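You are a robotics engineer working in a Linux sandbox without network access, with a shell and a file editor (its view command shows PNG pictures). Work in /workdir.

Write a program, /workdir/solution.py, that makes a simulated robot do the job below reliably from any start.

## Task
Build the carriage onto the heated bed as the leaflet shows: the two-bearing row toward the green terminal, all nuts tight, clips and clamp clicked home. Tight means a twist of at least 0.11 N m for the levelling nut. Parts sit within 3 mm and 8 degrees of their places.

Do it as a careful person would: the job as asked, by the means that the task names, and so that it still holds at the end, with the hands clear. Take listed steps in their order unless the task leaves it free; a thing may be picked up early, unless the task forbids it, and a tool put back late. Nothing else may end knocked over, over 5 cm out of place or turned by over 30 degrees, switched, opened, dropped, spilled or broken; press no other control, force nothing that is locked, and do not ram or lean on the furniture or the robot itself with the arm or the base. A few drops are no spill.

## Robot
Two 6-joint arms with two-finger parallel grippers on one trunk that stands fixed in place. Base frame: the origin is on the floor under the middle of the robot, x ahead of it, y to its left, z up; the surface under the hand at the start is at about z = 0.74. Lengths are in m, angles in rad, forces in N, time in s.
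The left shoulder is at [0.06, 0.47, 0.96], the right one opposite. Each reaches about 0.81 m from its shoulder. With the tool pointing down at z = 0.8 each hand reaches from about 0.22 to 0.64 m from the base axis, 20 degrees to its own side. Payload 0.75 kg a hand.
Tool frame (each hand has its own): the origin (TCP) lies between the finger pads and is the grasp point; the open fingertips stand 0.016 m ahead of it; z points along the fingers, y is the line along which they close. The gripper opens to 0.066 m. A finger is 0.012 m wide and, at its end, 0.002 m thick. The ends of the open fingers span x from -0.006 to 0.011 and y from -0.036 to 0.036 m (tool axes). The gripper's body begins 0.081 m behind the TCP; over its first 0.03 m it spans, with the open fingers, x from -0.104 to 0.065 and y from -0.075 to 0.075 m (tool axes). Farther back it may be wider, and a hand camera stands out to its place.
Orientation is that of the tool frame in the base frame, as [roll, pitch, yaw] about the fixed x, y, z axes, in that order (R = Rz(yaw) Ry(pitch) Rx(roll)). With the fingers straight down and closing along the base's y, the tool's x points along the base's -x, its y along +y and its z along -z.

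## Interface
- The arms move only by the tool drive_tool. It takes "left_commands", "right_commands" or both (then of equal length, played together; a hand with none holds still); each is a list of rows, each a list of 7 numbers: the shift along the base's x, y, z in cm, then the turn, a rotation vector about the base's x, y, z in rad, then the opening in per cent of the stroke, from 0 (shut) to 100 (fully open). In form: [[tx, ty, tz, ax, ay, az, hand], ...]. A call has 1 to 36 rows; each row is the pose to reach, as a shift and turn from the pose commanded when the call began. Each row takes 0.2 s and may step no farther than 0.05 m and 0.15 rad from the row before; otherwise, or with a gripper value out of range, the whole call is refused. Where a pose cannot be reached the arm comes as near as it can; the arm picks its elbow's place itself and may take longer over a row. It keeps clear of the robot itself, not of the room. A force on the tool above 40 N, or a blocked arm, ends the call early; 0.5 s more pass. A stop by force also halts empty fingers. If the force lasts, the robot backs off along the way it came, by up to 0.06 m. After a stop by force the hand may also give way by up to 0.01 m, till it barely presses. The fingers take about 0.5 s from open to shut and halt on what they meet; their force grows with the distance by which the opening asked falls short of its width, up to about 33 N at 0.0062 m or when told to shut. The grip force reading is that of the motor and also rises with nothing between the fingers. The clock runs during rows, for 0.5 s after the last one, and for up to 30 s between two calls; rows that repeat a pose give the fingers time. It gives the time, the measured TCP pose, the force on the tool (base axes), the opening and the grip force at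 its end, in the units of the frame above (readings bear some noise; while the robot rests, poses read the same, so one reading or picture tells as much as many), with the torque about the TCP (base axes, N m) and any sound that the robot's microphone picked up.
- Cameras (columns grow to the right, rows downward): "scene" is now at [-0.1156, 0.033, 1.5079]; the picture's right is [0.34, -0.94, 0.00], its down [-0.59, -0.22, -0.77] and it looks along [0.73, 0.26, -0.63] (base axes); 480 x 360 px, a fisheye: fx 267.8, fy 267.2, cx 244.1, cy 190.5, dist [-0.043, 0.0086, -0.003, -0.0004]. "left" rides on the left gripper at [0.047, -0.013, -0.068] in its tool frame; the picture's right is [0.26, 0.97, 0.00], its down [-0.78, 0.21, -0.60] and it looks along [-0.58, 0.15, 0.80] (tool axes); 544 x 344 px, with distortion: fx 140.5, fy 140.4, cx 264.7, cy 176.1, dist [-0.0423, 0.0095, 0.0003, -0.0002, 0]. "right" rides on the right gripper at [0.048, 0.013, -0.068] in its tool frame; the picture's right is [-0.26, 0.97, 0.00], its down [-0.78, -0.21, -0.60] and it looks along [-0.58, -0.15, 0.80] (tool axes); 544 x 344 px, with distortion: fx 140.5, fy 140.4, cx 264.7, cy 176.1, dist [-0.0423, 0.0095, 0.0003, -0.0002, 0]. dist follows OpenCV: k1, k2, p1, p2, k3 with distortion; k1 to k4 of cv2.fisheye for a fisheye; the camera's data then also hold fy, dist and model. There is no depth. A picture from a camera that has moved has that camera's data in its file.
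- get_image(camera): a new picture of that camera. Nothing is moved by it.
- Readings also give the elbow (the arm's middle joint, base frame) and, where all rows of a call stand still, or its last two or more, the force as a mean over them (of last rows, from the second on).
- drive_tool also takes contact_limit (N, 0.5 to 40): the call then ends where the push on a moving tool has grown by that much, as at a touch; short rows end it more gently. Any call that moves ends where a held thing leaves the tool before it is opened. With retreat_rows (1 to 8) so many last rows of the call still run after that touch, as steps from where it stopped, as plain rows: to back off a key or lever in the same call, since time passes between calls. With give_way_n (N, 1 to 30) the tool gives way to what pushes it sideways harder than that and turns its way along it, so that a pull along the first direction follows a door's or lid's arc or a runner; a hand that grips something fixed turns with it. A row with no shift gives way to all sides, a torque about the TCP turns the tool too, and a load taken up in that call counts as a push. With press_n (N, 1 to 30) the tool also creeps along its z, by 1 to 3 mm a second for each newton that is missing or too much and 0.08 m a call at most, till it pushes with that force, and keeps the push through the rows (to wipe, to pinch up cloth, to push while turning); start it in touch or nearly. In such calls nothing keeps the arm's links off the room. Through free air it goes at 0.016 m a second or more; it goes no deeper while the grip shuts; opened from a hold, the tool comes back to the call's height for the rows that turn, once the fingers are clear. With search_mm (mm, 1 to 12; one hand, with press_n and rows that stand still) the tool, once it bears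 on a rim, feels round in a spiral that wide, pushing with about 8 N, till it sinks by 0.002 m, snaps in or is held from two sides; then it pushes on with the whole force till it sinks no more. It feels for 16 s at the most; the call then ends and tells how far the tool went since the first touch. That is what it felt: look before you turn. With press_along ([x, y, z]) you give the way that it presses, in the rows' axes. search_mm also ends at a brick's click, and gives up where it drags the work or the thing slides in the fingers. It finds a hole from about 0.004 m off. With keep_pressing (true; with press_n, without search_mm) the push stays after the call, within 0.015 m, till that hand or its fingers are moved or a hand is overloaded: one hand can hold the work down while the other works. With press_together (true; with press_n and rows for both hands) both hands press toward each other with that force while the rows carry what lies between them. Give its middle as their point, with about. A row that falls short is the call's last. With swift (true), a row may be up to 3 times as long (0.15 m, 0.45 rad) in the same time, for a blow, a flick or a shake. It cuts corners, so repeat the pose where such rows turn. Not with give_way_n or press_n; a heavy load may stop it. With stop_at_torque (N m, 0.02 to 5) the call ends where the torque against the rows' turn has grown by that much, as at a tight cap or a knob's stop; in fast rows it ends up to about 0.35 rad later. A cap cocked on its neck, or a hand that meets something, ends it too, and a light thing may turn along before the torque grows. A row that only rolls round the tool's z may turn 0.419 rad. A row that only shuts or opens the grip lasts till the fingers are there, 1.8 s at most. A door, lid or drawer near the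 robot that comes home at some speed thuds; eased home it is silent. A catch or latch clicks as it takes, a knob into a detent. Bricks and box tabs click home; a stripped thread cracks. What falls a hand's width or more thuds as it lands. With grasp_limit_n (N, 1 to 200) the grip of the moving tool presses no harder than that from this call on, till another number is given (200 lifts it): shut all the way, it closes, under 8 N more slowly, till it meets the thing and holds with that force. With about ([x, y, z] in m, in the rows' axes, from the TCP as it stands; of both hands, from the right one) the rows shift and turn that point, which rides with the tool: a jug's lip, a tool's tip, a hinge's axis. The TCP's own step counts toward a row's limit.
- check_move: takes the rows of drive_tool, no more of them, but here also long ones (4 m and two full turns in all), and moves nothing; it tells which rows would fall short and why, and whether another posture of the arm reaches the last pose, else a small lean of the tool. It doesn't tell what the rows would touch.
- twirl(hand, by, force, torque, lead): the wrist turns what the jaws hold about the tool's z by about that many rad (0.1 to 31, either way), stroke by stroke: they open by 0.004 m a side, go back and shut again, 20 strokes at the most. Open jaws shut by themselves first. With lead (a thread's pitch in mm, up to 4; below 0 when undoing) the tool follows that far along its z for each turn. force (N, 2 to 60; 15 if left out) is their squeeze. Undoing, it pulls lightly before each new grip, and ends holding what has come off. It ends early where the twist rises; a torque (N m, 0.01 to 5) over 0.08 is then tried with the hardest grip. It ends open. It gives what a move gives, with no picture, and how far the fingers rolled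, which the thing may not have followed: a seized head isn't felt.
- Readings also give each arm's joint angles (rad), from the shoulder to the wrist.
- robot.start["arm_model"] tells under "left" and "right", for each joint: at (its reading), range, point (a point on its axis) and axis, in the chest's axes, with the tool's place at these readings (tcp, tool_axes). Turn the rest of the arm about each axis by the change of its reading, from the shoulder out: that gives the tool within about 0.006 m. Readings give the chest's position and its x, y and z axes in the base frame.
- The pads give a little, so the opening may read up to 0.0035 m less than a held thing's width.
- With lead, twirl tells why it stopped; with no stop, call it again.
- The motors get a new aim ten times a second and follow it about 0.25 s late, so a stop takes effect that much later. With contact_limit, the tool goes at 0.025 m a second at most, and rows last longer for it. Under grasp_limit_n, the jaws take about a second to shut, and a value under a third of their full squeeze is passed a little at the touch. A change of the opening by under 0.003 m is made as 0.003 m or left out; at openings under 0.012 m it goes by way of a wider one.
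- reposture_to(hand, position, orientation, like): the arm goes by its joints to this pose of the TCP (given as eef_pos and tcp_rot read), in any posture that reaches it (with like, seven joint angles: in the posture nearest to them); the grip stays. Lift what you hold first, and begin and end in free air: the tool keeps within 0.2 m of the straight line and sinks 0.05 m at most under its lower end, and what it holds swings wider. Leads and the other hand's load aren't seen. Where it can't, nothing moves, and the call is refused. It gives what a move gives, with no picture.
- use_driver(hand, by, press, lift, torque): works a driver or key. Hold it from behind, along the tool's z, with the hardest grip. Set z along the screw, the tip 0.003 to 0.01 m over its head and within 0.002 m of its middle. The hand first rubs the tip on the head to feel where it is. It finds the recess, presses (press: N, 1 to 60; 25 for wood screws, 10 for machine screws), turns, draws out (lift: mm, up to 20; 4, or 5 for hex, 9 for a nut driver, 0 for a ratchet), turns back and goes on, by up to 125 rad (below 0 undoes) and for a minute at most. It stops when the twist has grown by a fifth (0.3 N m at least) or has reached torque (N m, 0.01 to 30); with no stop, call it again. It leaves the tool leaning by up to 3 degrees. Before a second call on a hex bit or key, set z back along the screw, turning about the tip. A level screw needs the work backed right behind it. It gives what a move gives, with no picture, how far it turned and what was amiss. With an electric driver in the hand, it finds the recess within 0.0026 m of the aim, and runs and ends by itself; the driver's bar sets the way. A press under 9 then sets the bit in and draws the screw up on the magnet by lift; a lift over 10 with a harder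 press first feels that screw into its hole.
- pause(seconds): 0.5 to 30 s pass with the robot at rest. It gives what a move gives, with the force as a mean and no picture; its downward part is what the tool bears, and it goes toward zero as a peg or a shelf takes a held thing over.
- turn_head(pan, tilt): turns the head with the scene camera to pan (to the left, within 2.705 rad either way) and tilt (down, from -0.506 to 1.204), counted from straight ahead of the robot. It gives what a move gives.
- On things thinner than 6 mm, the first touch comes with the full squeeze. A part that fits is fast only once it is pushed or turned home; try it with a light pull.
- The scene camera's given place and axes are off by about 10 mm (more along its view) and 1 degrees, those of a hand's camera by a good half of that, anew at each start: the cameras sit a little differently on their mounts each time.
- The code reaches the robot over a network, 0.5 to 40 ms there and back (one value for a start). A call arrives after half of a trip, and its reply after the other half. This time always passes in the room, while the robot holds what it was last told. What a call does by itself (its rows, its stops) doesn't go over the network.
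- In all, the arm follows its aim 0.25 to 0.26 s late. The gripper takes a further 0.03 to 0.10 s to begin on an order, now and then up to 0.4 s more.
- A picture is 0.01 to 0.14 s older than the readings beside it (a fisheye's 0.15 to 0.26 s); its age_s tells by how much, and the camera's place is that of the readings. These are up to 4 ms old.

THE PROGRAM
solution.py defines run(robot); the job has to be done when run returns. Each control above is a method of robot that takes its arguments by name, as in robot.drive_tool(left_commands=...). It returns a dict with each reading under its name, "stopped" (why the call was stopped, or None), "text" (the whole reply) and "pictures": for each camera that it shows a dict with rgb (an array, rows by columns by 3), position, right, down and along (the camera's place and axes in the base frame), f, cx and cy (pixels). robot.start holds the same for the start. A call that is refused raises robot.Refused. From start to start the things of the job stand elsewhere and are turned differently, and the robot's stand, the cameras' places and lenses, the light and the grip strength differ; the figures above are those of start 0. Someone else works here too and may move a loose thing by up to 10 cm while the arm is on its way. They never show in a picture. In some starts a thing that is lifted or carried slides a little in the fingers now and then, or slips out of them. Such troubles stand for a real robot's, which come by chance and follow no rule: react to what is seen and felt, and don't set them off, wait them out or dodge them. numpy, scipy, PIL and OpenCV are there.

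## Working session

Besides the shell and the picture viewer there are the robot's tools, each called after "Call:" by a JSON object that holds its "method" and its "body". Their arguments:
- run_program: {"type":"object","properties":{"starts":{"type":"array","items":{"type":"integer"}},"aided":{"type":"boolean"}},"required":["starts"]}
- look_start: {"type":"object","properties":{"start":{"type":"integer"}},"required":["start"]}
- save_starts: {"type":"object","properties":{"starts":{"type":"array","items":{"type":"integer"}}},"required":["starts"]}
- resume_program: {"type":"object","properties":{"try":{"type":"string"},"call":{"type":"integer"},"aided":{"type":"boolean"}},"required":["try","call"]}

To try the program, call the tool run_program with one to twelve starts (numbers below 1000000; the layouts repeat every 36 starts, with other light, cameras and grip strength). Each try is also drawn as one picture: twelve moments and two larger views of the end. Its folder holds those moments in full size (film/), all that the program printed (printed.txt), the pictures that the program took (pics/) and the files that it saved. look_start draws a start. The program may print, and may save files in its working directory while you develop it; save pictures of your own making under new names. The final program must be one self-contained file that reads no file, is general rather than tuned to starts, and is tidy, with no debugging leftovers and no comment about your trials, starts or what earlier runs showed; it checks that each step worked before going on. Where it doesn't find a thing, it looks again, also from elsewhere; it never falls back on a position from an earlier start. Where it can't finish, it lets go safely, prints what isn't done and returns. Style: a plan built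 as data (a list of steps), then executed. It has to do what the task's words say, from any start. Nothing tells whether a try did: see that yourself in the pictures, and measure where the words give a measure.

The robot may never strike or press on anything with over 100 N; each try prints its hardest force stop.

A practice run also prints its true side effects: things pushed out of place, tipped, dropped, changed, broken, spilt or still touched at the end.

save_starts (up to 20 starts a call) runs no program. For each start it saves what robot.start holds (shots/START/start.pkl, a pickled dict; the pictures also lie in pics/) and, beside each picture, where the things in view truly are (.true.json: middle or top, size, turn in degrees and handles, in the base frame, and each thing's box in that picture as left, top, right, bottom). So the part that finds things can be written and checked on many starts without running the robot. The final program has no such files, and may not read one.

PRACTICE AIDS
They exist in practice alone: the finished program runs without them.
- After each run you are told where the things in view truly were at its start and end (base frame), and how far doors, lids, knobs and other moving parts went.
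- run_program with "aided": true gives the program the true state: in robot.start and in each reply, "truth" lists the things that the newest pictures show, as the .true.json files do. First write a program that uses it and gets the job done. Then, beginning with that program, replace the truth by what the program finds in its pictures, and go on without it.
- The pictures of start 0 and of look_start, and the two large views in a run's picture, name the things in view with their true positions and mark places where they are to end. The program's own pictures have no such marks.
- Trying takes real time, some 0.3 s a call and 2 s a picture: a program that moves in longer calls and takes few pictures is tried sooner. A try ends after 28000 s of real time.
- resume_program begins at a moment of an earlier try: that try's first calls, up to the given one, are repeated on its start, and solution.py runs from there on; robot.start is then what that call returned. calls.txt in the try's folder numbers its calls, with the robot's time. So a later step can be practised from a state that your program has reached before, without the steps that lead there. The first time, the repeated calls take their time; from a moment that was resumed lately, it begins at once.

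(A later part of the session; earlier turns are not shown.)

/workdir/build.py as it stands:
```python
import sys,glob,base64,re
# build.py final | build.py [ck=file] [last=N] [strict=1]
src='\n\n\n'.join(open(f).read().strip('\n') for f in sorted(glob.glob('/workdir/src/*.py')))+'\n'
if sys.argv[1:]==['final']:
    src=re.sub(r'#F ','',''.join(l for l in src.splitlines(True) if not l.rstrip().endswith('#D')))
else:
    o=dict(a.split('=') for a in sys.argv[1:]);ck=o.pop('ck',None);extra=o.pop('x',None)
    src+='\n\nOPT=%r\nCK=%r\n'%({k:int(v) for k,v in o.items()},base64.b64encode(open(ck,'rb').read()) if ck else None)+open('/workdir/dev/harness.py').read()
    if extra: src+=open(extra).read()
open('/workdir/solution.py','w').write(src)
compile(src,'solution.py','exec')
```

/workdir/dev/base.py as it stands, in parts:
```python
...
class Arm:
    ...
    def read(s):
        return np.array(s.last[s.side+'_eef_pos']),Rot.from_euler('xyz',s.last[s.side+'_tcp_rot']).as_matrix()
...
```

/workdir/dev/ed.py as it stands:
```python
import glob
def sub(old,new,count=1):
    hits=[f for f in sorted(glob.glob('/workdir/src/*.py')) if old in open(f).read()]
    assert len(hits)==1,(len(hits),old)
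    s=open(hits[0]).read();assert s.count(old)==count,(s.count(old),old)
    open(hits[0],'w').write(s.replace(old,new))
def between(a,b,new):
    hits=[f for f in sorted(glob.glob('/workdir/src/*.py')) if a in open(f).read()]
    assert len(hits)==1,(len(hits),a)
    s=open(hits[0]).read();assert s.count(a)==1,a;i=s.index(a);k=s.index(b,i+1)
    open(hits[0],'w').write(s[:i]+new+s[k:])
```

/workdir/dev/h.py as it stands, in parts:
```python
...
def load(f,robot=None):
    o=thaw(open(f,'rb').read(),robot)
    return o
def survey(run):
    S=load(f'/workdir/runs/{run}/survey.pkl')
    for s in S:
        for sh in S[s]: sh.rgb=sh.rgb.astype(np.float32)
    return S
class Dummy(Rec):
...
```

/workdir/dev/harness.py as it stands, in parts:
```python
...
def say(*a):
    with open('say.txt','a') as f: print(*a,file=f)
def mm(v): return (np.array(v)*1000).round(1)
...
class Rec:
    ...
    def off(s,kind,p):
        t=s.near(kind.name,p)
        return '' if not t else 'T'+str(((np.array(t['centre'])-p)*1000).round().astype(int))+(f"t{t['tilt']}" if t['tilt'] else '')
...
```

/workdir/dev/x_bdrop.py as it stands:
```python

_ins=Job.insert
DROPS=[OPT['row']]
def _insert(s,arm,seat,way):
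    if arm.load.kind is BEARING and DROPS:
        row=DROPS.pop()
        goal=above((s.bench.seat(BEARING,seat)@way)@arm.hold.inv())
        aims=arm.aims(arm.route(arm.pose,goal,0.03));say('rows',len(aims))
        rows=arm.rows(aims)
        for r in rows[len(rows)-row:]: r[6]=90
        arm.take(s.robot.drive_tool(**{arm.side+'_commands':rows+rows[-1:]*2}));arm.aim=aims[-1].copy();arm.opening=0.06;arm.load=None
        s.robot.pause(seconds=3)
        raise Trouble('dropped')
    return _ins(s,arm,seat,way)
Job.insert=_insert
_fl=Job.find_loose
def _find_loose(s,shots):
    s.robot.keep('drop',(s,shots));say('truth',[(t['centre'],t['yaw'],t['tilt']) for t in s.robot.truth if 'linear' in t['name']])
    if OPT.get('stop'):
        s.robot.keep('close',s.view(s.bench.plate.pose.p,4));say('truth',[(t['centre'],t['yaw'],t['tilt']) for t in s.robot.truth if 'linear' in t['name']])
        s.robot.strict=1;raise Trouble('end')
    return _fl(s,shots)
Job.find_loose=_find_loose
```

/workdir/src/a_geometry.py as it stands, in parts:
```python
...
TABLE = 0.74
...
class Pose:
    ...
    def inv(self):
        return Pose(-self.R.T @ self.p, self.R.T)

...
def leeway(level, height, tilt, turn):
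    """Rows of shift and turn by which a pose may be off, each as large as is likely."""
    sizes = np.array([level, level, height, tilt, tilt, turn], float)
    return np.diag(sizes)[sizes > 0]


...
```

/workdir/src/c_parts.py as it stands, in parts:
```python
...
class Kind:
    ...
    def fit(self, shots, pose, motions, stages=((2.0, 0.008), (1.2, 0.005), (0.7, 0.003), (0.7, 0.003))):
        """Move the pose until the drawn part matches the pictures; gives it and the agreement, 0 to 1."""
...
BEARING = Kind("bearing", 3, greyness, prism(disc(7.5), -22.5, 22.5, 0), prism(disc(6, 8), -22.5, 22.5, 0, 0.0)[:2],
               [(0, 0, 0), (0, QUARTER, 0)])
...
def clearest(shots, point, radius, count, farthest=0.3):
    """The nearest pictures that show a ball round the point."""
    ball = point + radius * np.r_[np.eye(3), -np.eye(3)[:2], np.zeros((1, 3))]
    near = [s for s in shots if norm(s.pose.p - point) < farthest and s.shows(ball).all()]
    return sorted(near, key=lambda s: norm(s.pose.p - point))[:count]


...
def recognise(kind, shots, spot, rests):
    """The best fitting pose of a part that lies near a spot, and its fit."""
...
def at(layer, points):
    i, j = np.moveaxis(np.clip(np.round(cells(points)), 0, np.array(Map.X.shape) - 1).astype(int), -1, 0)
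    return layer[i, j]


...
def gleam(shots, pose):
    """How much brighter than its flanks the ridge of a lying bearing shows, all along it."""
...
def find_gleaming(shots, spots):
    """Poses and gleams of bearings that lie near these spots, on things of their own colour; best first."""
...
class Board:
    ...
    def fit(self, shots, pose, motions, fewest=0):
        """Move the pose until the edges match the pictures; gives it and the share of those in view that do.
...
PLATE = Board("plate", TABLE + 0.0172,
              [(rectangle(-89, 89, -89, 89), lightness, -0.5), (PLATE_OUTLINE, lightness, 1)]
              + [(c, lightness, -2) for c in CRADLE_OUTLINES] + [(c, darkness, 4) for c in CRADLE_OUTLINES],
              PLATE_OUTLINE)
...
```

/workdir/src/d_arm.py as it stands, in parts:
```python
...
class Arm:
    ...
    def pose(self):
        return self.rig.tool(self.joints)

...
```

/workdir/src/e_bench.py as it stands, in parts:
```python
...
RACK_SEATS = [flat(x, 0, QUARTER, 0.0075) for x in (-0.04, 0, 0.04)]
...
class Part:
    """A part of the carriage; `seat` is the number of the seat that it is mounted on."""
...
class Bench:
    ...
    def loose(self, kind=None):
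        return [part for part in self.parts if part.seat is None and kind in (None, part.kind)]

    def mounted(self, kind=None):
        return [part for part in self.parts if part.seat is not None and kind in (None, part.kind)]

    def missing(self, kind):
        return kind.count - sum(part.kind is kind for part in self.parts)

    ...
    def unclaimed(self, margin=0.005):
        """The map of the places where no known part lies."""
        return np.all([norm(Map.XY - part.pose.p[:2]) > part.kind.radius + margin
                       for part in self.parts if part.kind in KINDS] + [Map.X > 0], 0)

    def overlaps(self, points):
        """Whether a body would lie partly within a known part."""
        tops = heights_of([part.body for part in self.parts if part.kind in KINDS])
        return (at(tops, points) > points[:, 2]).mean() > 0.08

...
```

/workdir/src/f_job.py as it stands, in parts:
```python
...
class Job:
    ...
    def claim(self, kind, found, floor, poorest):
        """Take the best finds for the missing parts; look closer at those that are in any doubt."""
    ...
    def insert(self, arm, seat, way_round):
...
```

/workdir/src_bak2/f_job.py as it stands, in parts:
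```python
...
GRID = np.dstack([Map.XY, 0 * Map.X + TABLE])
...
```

```bash
cd /workdir && cut -c1-170 runs/063_start158/say.txt | grep -v "stock seat" | head -80
```

```text
== 17 lay in bearing 2 call 605 t 0 real 0
[605] take bearing right [ 366.  -215.3  752. ] 0.07 leans 0.0 -0.2
  [608] hover 0.86 [-0.5 -0.7  0. ] T[-2 -2  0]t90
    rack 0.78 [-1.6 -1.2  0. ] T[ 0 -1  0]t90
  [609] down r miss [ 0.4 -1.3 -0.3] 0.2 F [0.4 0.8 1.9] w 0.0602
rows 9
TROUBLE [613] lay in bearing 2: dropped
board rack [0.88] 0.88 [ 363.3 -217.   744.5] 
board plate [0.59] 0.59 [368.3  -4.8 765. ] T[-1 -1  5]
truth [([0.337, -0.008, 0.777], -176.0, 90), ([0.4, -0.028, 0.78], 179.0, 83), ([0.403, -0.214, 0.752], -174.0, 90)]
stock rack -0.67
stock rack -0.74
stock rack 0.86
stock clip 3 [(0.98, 443.1, -154.9, 'T[ 0 -1  0]t90'), (0.97, 462.6, -281.2, 'T[ 0 -1  0]t90'), (0.92, 353.0, -310.3, 'T[ 1 -2  0]t90'), (0.6, 484.9, -276.0, 'T[-22  -6  
stock close clip 0.97 [ 462.4 -281.   747. ] T[ 1 -1  0]t90
stock close clip 0.9 [ 352.8 -310.2  747. ] T[ 1 -2  0]t90
stock clamp 1 [(0.99, 400.6, 173.5, 'T[-3  0  0]t90'), (0.99, 400.6, 173.3, 'T[-3  0  0]t90'), (0.99, 400.5, 173.4, 'T[-2  0  0]t90'), (0.99, 400.7, 173.6, 'T[-3 -1  0]t9
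stock bearing 1 [(0.83, 707.1, 79.9, 'T[-307 -108   32]t83'), (0.63, 720.4, 18.4, 'T[-320  -46   32]t83')]
   joint route left [-0.5602  0.9311  0.94   -0.0714  0.7038 -1.1521] [-0.4404  0.9417  0.9253 -0.1718  0.6978  1.1157]
stock close bearing 0.76 [707.1  82.4 747.5] T[-307 -110   32]t83
[701] take bearing right [ 403.2 -213.1  752. ] 0.07 leans 0.0 -0.2
  [704] hover 0.85 [-0.7  0.1  0. ] T[ 1 -1  0]t90
    rack 0.75 [-0.2  0.   0. ] T[ 0 -1  0]t90
  [705] down r miss [-1.6  0.2 -1.4] 0.5 F [1.9 0.  3. ] w 0.06
  [706] down r miss [-0.4 -1.  -0.1] 0.3 F [2.3 1.5 3.1] w 0.06
  [715] base plate 2.4 [41 17] 0.62 [ 0.3 -0.1  0. ] -0.05 T[-2 -1  5]
  [718] tap [0. 0.] h 5.0 xy [0.7 0.4] F 8.3 G[1 1 4] t91 y9
  [719] tap [-1.3 -0.5] h 2.1 xy [-0.5 -0.8] F 1.3 G[0 0 1] t91 y9
  [721] seated bearing 0.78 [-0.8 -1.3  0. ] G[0 0 1] t90 y5
== 18 lay in bearing 3 call 721 t 1220 real 253
TROUBLE [721] lay in bearing 3: no way was found to move a bearing
board rack [1.0] 1.0 [ 361.7 -218.1  744.5] 
board plate [0.69] 0.69 [368.3  -4.7 765. ] T[-1 -1  5]
truth [([0.337, -0.007, 0.777], -176.0, 90), ([0.399, -0.033, 0.777], -178.0, 90), ([0.395, 0.025, 0.777], 5.0, 90)]
stock rack -0.76
stock rack -1.05
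stock rack 0.72
stock clip 3 [(0.98, 443.0, -154.9, 'T[  20 -127    0]t90'), (0.98, 462.3, -281.2, 'T[ 1 -1  0]t90'), (0.92, 352.8, -310.3, 'T[ 1 -2  0]t90'), (0.61, 485.1, -275.6, 'T[-2
stock close clip 0.97 [ 462.6 -281.1  747. ] T[ 0 -1  0]t90
stock close clip 0.9 [ 353.  -310.4  747. ] T[ 1 -2  0]t90
stock clamp 1 [(0.99, 400.6, 173.7, 'T[-3 -1  0]t90'), (0.99, 400.8, 173.7, 'T[-3 -1  0]t90'), (0.99, 400.7, 173.6, 'T[-3 -1  0]t90'), (0.99, 400.6, 173.5, 'T[-3  0  0]t9
== 19 click home clip 1 call 801 t 1345 real 411
END call 801 t 1345 real 411
```

View /workdir/runs/063_start158/film.png

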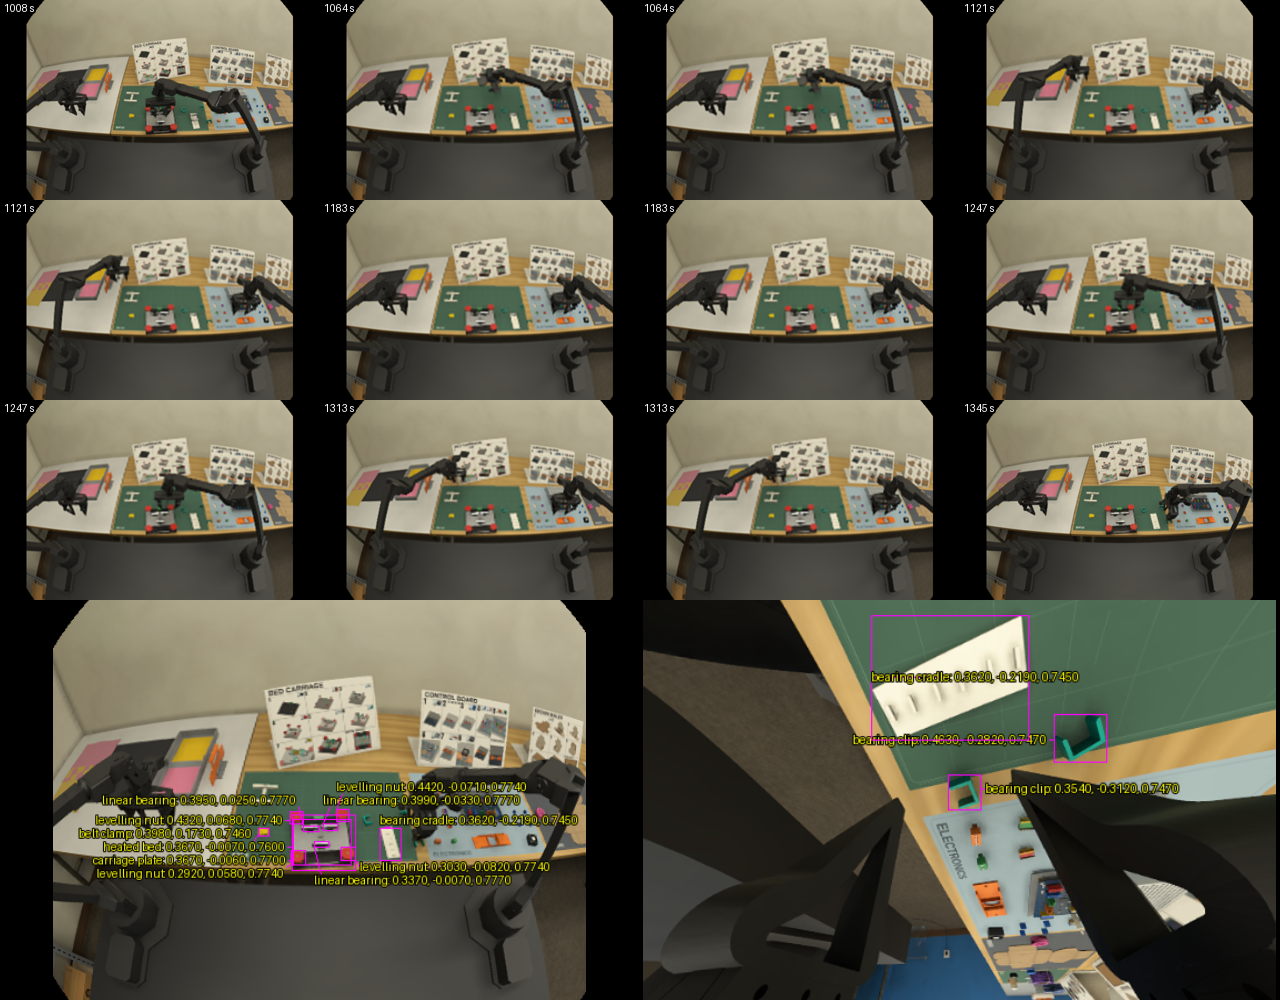

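```bash
cd /workdir && cat > /tmp/v7.py <<'EOF'
exec(open('/workdir/dev/h.py').read())
import glob
for r in ('063','059','060','061','062'):
    j,shots=load(f'runs/{r}_start158/drop.pkl',Dummy())
    for s in shots: s.rgb=s.rgb.astype(np.float32)
    b=j.bench
    print(r,[(round(BEARING.fit(clearest(shots,p.p,0.015,4),p,leeway(0.002,0,0,0))[1],2),round(gleam(shots,p))) for p in (b.rack@s for s in RACK_SEATS)])
    p,f=recognise(BEARING,shots,np.array([0.707,0.08,TABLE]),BEARING.rests);print('  far',mm(p.p),round(f,2),gleam(shots,p),p.R[2])
res=[]
for d in sorted(glob.glob('runs/05[0348]_start*')+glob.glob('runs/049_start*')):
    try:
        j=load(d+'/ck1.pkl',Dummy())[2];shots=sum(load(d+'/survey.pkl').values(),[])
    except Exception as e:
        print(d,e);continue
    for s in shots: s.rgb=s.rgb.astype(np.float32)
    g=[(round(BEARING.fit(clearest(shots,p.pose.p,0.015,4),p.pose,leeway(0.002,0,0,0))[1],2),round(gleam(shots,p.pose))) for p in j.bench.loose(BEARING)]
    res+=[(b,a,d) for a,b in g]
print(sorted(res)[:12]);print(sorted(res,key=lambda r:r[1])[:12]);print(len(res))
EOF
python3 /tmp/v7.py
```

```text
063 [(-0.75, 5), (-1.05, 6), (0.72, 4)]
  far [707.7  83.5 747.5] 0.83 55.650146 [0. 0. 1.]
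059 [(-0.68, 8), (-0.8, 9), (0.85, 171)]
  far [706.2  81.  747.5] 0.85 38.126465 [0. 0. 1.]
060 [(-0.82, 5), (-0.77, 11), (0.88, 161)]
  far [707.   81.  747.5] 0.86 39.428223 [0. 0. 1.]
061 [(-0.63, 5), (-0.77, 11), (0.84, 164)]
  far [706.5  86.2 747.5] 0.84 64.40448 [0. 0. 1.]
062 [(-0.66, 4), (-0.71, 10), (0.86, 169)]
  far [706.5  81.7 747.5] 0.86 43.74298 [0. 0. 1.]
[(68, 0.87, 'runs/050_start75'), (69, 0.88, 'runs/053_start138'), (71, 0.84, 'runs/053_start138'), (74, 0.92, 'runs/054_start144'), (76, 0.93, 'runs/050_start75'), (76, 0.94, 'runs/049_start51'), (77, 0.88, 'runs/049_start51'), (77, 0.9, 'runs/049_start47'), (78, 0.92, 'runs/053_start138'), (80, 0.85, 'runs/053_start124'), (80, 0.88, 'runs/054_start150'), (82, 0.89, 'runs/054_start133')]
[(102, 0.8, 'runs/049_start42'), (156, 0.8, 'runs/053_start134'), (84, 0.81, 'runs/053_start129'), (105, 0.82, 'runs/049_start42'), (97, 0.82, 'runs/050_start95'), (160, 0.82, 'runs/054_start134'), (128, 0.82, 'runs/054_start153'), (113, 0.83, 'runs/049_start33'), (106, 0.83, 'runs/050_start75'), (71, 0.84, 'runs/053_start138'), (122, 0.84, 'runs/054_start133'), (99, 0.84, 'runs/058_start154')]
180
```

```bash
cd /workdir && python3 - <<'EOF'
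import sys;sys.path.insert(0,'dev')
from ed import *
between('''        for pose in (bench.rack @ seat for seat in RACK_SEATS):''','''        x, y, _ = np.moveaxis(bench.mat.inv() @ GRID''','''        self.find_bearings(shots, floor)
''')
between('''        if bench.missing(BEARING) and bench.mounted(PLATE):
            self.search_carriage''','''    def claim(''','''
    def find_bearings(self, shots, floor):
        """Find the bearings in the rack, and any that has fallen onto the carriage."""
        bench = self.bench
        for pose in (bench.rack @ seat for seat in RACK_SEATS):
            fit = BEARING.fit(clearest(shots, pose.p, 0.015, 4), pose, leeway(0.002, 0, 0, 0))[1]
            say("stock rack", round(fit, 2), round(gleam(shots, pose)))  #D
            if fit > 0.6 and gleam(shots, pose) > 30 and bench.missing(BEARING):
                bench.parts.append(Part(BEARING, pose))
        if bench.missing(BEARING) and bench.mounted(PLATE):
            spots = bench.bed @ np.array(list(product(np.arange(-4, 5) * 0.02, np.arange(-4, 5) * 0.02, [0])))
            spots[:, 2] = at(floor, spots)
            for pose, shine in find_gleaming(shots, spots[at(bench.unclaimed(-0.01), spots)]):
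                say("stock gleam", shine, mm(pose.p), self.robot.off(BEARING, pose.p))  #D
                if shine > 85 and bench.missing(BEARING) and not bench.overlaps(pose @ BEARING.points):
                    bench.parts.append(Part(BEARING, pose))

''')
EOF
sed -n '/def find_loose/,/def claim/p' src/f_job.py; python3 build.py ck=runs/058_start158/ck17.pkl row=2 last=19 x=dev/x_bdrop.py
```

```text
    def find_loose(self, shots):
        """Find the parts that are not mounted: on the mat as they usually lie, then farther afield and any way up."""
        bench, floor = self.bench, np.maximum(heights_of(self.bench.slabs()), TABLE)
        self.find_bearings(shots, floor)
        x, y, _ = np.moveaxis(bench.mat.inv() @ GRID, 2, 0)
        for thorough in (False, True):
            shots = shots + [shot for spot in FRINGE * thorough for shot in self.view(bench.mat @ spot, 1)]
            mosaic, seen = Map.mosaic(shots, floor + 0.01)
            bare = blurred(is_wood(mosaic), 10) > 0.3
            region = (x > -0.04) & ((x < 0.39) | (x < 0.55) & bare) & (bench.clutter == 0)
            region &= np.abs(y - MAT_SIZE[1] / 2) < MAT_SIZE[1] / 2 + (0.2 if thorough else 0.045)
            plain = (blurred(is_table(mosaic) & seen, 12) > 0.65) & (room_around(bench.slabs()) > 0.004)
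            for kind in filter(bench.missing, KINDS):
                where = region & bench.unclaimed() & (plain | (kind is not BEARING))
                rests = kind.rests if thorough or bench.handled else kind.rests[:1]
                found = find_parts(kind, shots, mosaic, floor, where, rests)
                say("stock", kind.name, bench.missing(kind), [(round(f, 2), *mm(p.p)[:2], self.robot.off(kind, p.p)) for p, f in found if f > 0.6])  #D
                self.claim(kind, found, floor, 0.4 if thorough else 0.75)
            if not any(map(bench.missing, KINDS)):
                return bench.note_clutter(mosaic, seen)

    def find_bearings(self, shots, floor):
        """Find the bearings in the rack, and any that has fallen onto the carriage."""
        bench = self.bench
        for pose in (bench.rack @ seat for seat in RACK_SEATS):
            fit = BEARING.fit(clearest(shots, pose.p, 0.015, 4), pose, leeway(0.002, 0, 0, 0))[1]
            say("stock rack", round(fit, 2), round(gleam(shots, pose)))  #D
            if fit > 0.6 and gleam(shots, pose) > 30 and bench.missing(BEARING):
                bench.parts.append(Part(BEARING, pose))
        if bench.missing(BEARING) and bench.mounted(PLATE):
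            spots = bench.bed @ np.array(list(product(np.arange(-4, 5) * 0.02, np.arange(-4, 5) * 0.02, [0])))
            spots[:, 2] = at(floor, spots)
            for pose, shine in find_gleaming(shots, spots[at(bench.unclaimed(-0.01), spots)]):
                say("stock gleam", shine, mm(pose.p), self.robot.off(BEARING, pose.p))  #D
                if shine > 85 and bench.missing(BEARING) and not bench.overlaps(pose @ BEARING.points):
                    bench.parts.append(Part(BEARING, pose))

    def claim(self, kind, found, floor, poorest):
```

Call:
{"method": "resume_program", "body": {"try": "058_start158", "call": 605, "aided": true}}

```text
start 158: the program ran to its end; ended at 1479 s after 242 calls; force stops 0; side effects: none; picture: runs/064_start158/film.png
truly, at the start (base frame, m): heated bed middle [0.559, -0.021, 0.76], turned -82.0 degrees; carriage plate middle [0.553, 0.191, 0.762], turned -94.0 degrees; silicone spacer middle [0.416, 0.092, 0.749], turned 112.0 degrees; silicone spacer middle [0.306, 0.181, 0.749], turned 58.0 degrees; silicone spacer middle [0.369, 0.005, 0.749], turned -61.0 degrees; silicone spacer middle [0.33, 0.051, 0.749], turned -29.0 degrees; linear bearing middle [0.326, -0.22, 0.752], turned -174.0 degrees; linear bearing middle [0.366, -0.217, 0.752], turned -174.0 degrees; linear bearing middle [0.406, -0.213, 0.752], turned -174.0 degrees; levelling nut middle [0.589, -0.276, 0.748], turned -30.0 degrees; levelling nut middle [0.632, -0.357, 0.748], turned 98.0 degrees; levelling nut middle [0.342, -0.081, 0.748], turned 171.0 degrees; levelling nut middle [0.579, -0.178, 0.748], turned -161.0 degrees; bearing clip middle [0.463, -0.282, 0.747], turned -64.0 degrees; bearing clip middle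 [0.443, -0.156, 0.747], turned 108.0 degrees; bearing clip middle [0.354, -0.312, 0.747], turned 10.0 degrees
truly, at the end (base frame, m): heated bed middle [0.367, -0.007, 0.76], turned -86.0 degrees; carriage plate middle [0.366, -0.006, 0.77], turned -86.0 degrees; silicone spacer middle [0.292, 0.058, 0.753], turned 95.0 degrees; silicone spacer middle [0.441, -0.072, 0.753], turned -11.0 degrees; silicone spacer middle [0.431, 0.067, 0.753], turned -114.0 degrees; linear bearing middle [0.337, -0.008, 0.777], turned -176.0 degrees; linear bearing middle [0.399, -0.033, 0.777], turned -175.0 degrees; linear bearing middle [0.394, 0.025, 0.777], turned 4.0 degrees; levelling nut middle [0.441, -0.072, 0.774], turned 15.0 degrees; levelling nut middle [0.292, 0.058, 0.774], turned 127.0 degrees; levelling nut middle [0.431, 0.068, 0.774], turned -1.0 degrees; levelling nut middle [0.302, -0.082, 0.774], turned -3.0 degrees; bearing clip middle [0.463, -0.282, 0.747], turned -64.0 degrees; bearing clip middle [0.443, -0.156, 0.747], turned 108.0 degrees; bearing clip middle [0.354, -0.312, 0.747], turned 10.0 degrees; belt clamp middle [0.398, 0.173, 0.746], turned -94.0 degrees
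lay in bearing 2: dropped
lay in bearing 3: a bearing did not go onto its seat
```

```bash
cd /workdir && cut -c1-150 runs/064_start158/say.txt | grep -v "stock seat\|stock cl" | head -90
```

```text
== 17 lay in bearing 2 call 605 t 0 real 0
[605] take bearing right [ 366.  -215.3  752. ] 0.07 leans 0.0 -0.2
  [608] hover 0.88 [-0.7 -0.8  0. ] T[-1 -2  0]t90
    rack 0.78 [-1.6 -1.3  0. ] T[ 0 -1  0]t90
  [609] down r miss [1.3 0.  0.7] 0.7 F [-0.4 -1.4  2.7] w 0.0602
rows 9
TROUBLE [613] lay in bearing 2: dropped
board rack [0.91] 0.91 [ 363.8 -216.9  744.5] 
board plate [0.69] 0.69 [368.4  -4.7 765. ] T[-1 -1  5]
truth [([0.337, -0.008, 0.777], -176.0, 90), ([0.358, -0.038, 0.773], 176.0, 90), ([0.404, -0.214, 0.752], -174.0, 90)]
stock rack -0.61 6
stock rack -0.8 7
stock rack 0.87 164
stock gleam 176.74554 [358.8 -36.4 772.5] T[-1 -2  1]t90
[693] take bearing right [358.8 -36.4 772.5] 1.22 leans -0.39 0.0
  [696] hover 0.95 [ 0.5 -0.2  0. ] T[-1 -1  1]t90
  [697] down r miss [ 0.2 -0.2 -2. ] 0.1 F [1.5 0.4 2.5] w 0.06
  [698] down r miss [ 1.6 -0.4 -0.7] 0.3 F [0.2 0.7 2.4] w 0.06
  [703] set down r miss [ 0.6  0.4 -1.2] 0.4 F [1.7 0.7 2. ] w 0.0442
[704] take bearing right [ 403.6 -213.   752. ] 0.07 leans 0.0 -0.2
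  [707] hover 0.85 [-0.8  0.1  0. ] T[ 1 -1  0]t90
    rack 0.75 [-0.1  0.1  0. ] T[ 0 -1  0]t90
  [708] down r miss [-1.   0.4 -0.5] 0.1 F [ 1.7 -0.1  3. ] w 0.0602
  [715] base plate 1.2 [28  8] 0.71 [-1.  -0.3  0. ] -0.01 T[ 0 -1  5]
  [718] tap [0. 0.] h 5.2 xy [0.3 3. ] F 2.6 G[-1  4  6] t90 y7
  [719] tap [-0.2 -1.5] h 4.2 xy [0.5 0.6] F 2.2 G[-1  1  5] t90 y4
  [720] tap [-0.9 -1.7] h 2.5 xy [ 0.9 -0.7] F 0.1 G[0 0 3] t90 y5
  [722] seated bearing 0.85 [-0.7 -0.5  0. ] G[-1  0  1] t90 y4
== 18 lay in bearing 3 call 722 t 1236 real 385
[722] take bearing right [ 509.4 -210.4  747.5] 0.38 leans 0.0 -0.2
  [725] hover 0.79 [ 0.3 -0.8  0. ] T[-4  2  0]t90
  [726] down r miss [-1.2 -0.2  0.4] 0.2 F [ 0.7 -1.2  2.1] w 0.0602
  [733] base plate 1.2 [18 19] 0.78 [-0.1  0.2  0. ] 0.0 T[ 0 -1  5]
  [736] tap [0. 0.] h 4.3 xy [3.5 0.5] F 1.7 G[-1  2  4] t90 y6
  [737] tap [-0.9 -0.3] h 5.1 xy [3.1 1.3] F 1.8 G[-2  2  5] t90 y6
  [738] tap [-1.4 -1. ] h 5.1 xy [3.2 0.2] F 3.2 G[-2  1  5] t91 y5
  [739] tap [-2.  -0.8] h 6.8 xy [ 2.1 -0. ] F 4.6 G[-3  1  6] t91 y6
  [740] tap [-2.4 -0.2] h 4.8 xy [3.1 0.6] F 3.0 G[-2  2  4] t90 y6
  [741] tap [-2.2  0.1] h 5.9 xy [2.6 0.2] F 3.2 G[-2  1  5] t90 y6
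  [742] tap [2.8 0.8] h 1.3 xy [4.4 0.6] F 1.6 G[-1  2  1] t90 y6
  [744] tap [3.6 0.3] h 2.2 xy [4.3 1.8] F 1.0 G[-1  3  2] t90 y6
TROUBLE [745] lay in bearing 3: a bearing did not go onto its seat
  [754] set down r miss [ 0.3  0.1 -0.2] 0.3 F [1.2 0.3 2.9] w 0.0442
board rack [1.0] 1.0 [ 363.5 -217.1  744.5] 
board plate [0.68] 0.68 [367.5  -5.1 765. ] T[-2 -1  5]
truth [([0.337, -0.008, 0.777], -176.0, 90), ([0.505, -0.21, 0.748], -29.0, 90), ([0.394, 0.025, 0.777], 4.0, 90)]
stock rack -0.73 9
stock rack -0.86 8
stock rack 0.09 4
stock bearing 1 [(0.95, 505.0, -209.4, 'T[ 0 -1  0]t90'), (0.84, 707.7, 79.1, 'T[-314  -54   29]t90')]
[833] take bearing right [ 505.  -209.4  747.5] 0.41 leans 0.0 -0.2
  [837] hover 0.96 [-0.4  0.6  0. ] T[ 0 -1  0]t90
  [838] down r miss [0.2 1.3 0.9] 0.4 F [-0.9 -0.8  2.9] w 0.06
  [842] base plate 0 [12 15] 0.92 [0.9 0.1 0. ] 0.17 T[-2 -1  5]
  [845] tap [0. 0.] h 0.8 xy [-0.5  1.1] F 0.4 G[0 2 1] t90 y-175
  [847] seated bearing 0.92 [-0.5  0.4  0. ] G[0 2 1] t90 y-175
== 19 click home clip 1 call 847 t 1479 real 791
END call 847 t 1479 real 791
```

```bash
cd /workdir && python3 build.py final && awk 'length>120' solution.py | wc -l && wc -l solution.py && grep -n "#D\|#F\|say(\|truth\|open(\|pickle" solution.py; python3 -m pyflakes solution.py 2>&1 | head; timeout 500 python3 dev/dry.py 1 2>&1 | tail -5; python3 build.py final
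```

```text
0
2094 solution.py
python3.13: No module named pyflakes
1 draw the bed within reach: <lambda>() got an unexpected keyword argument 'fewest'
   sim s 176 joint routes 0 gap 0.019
```

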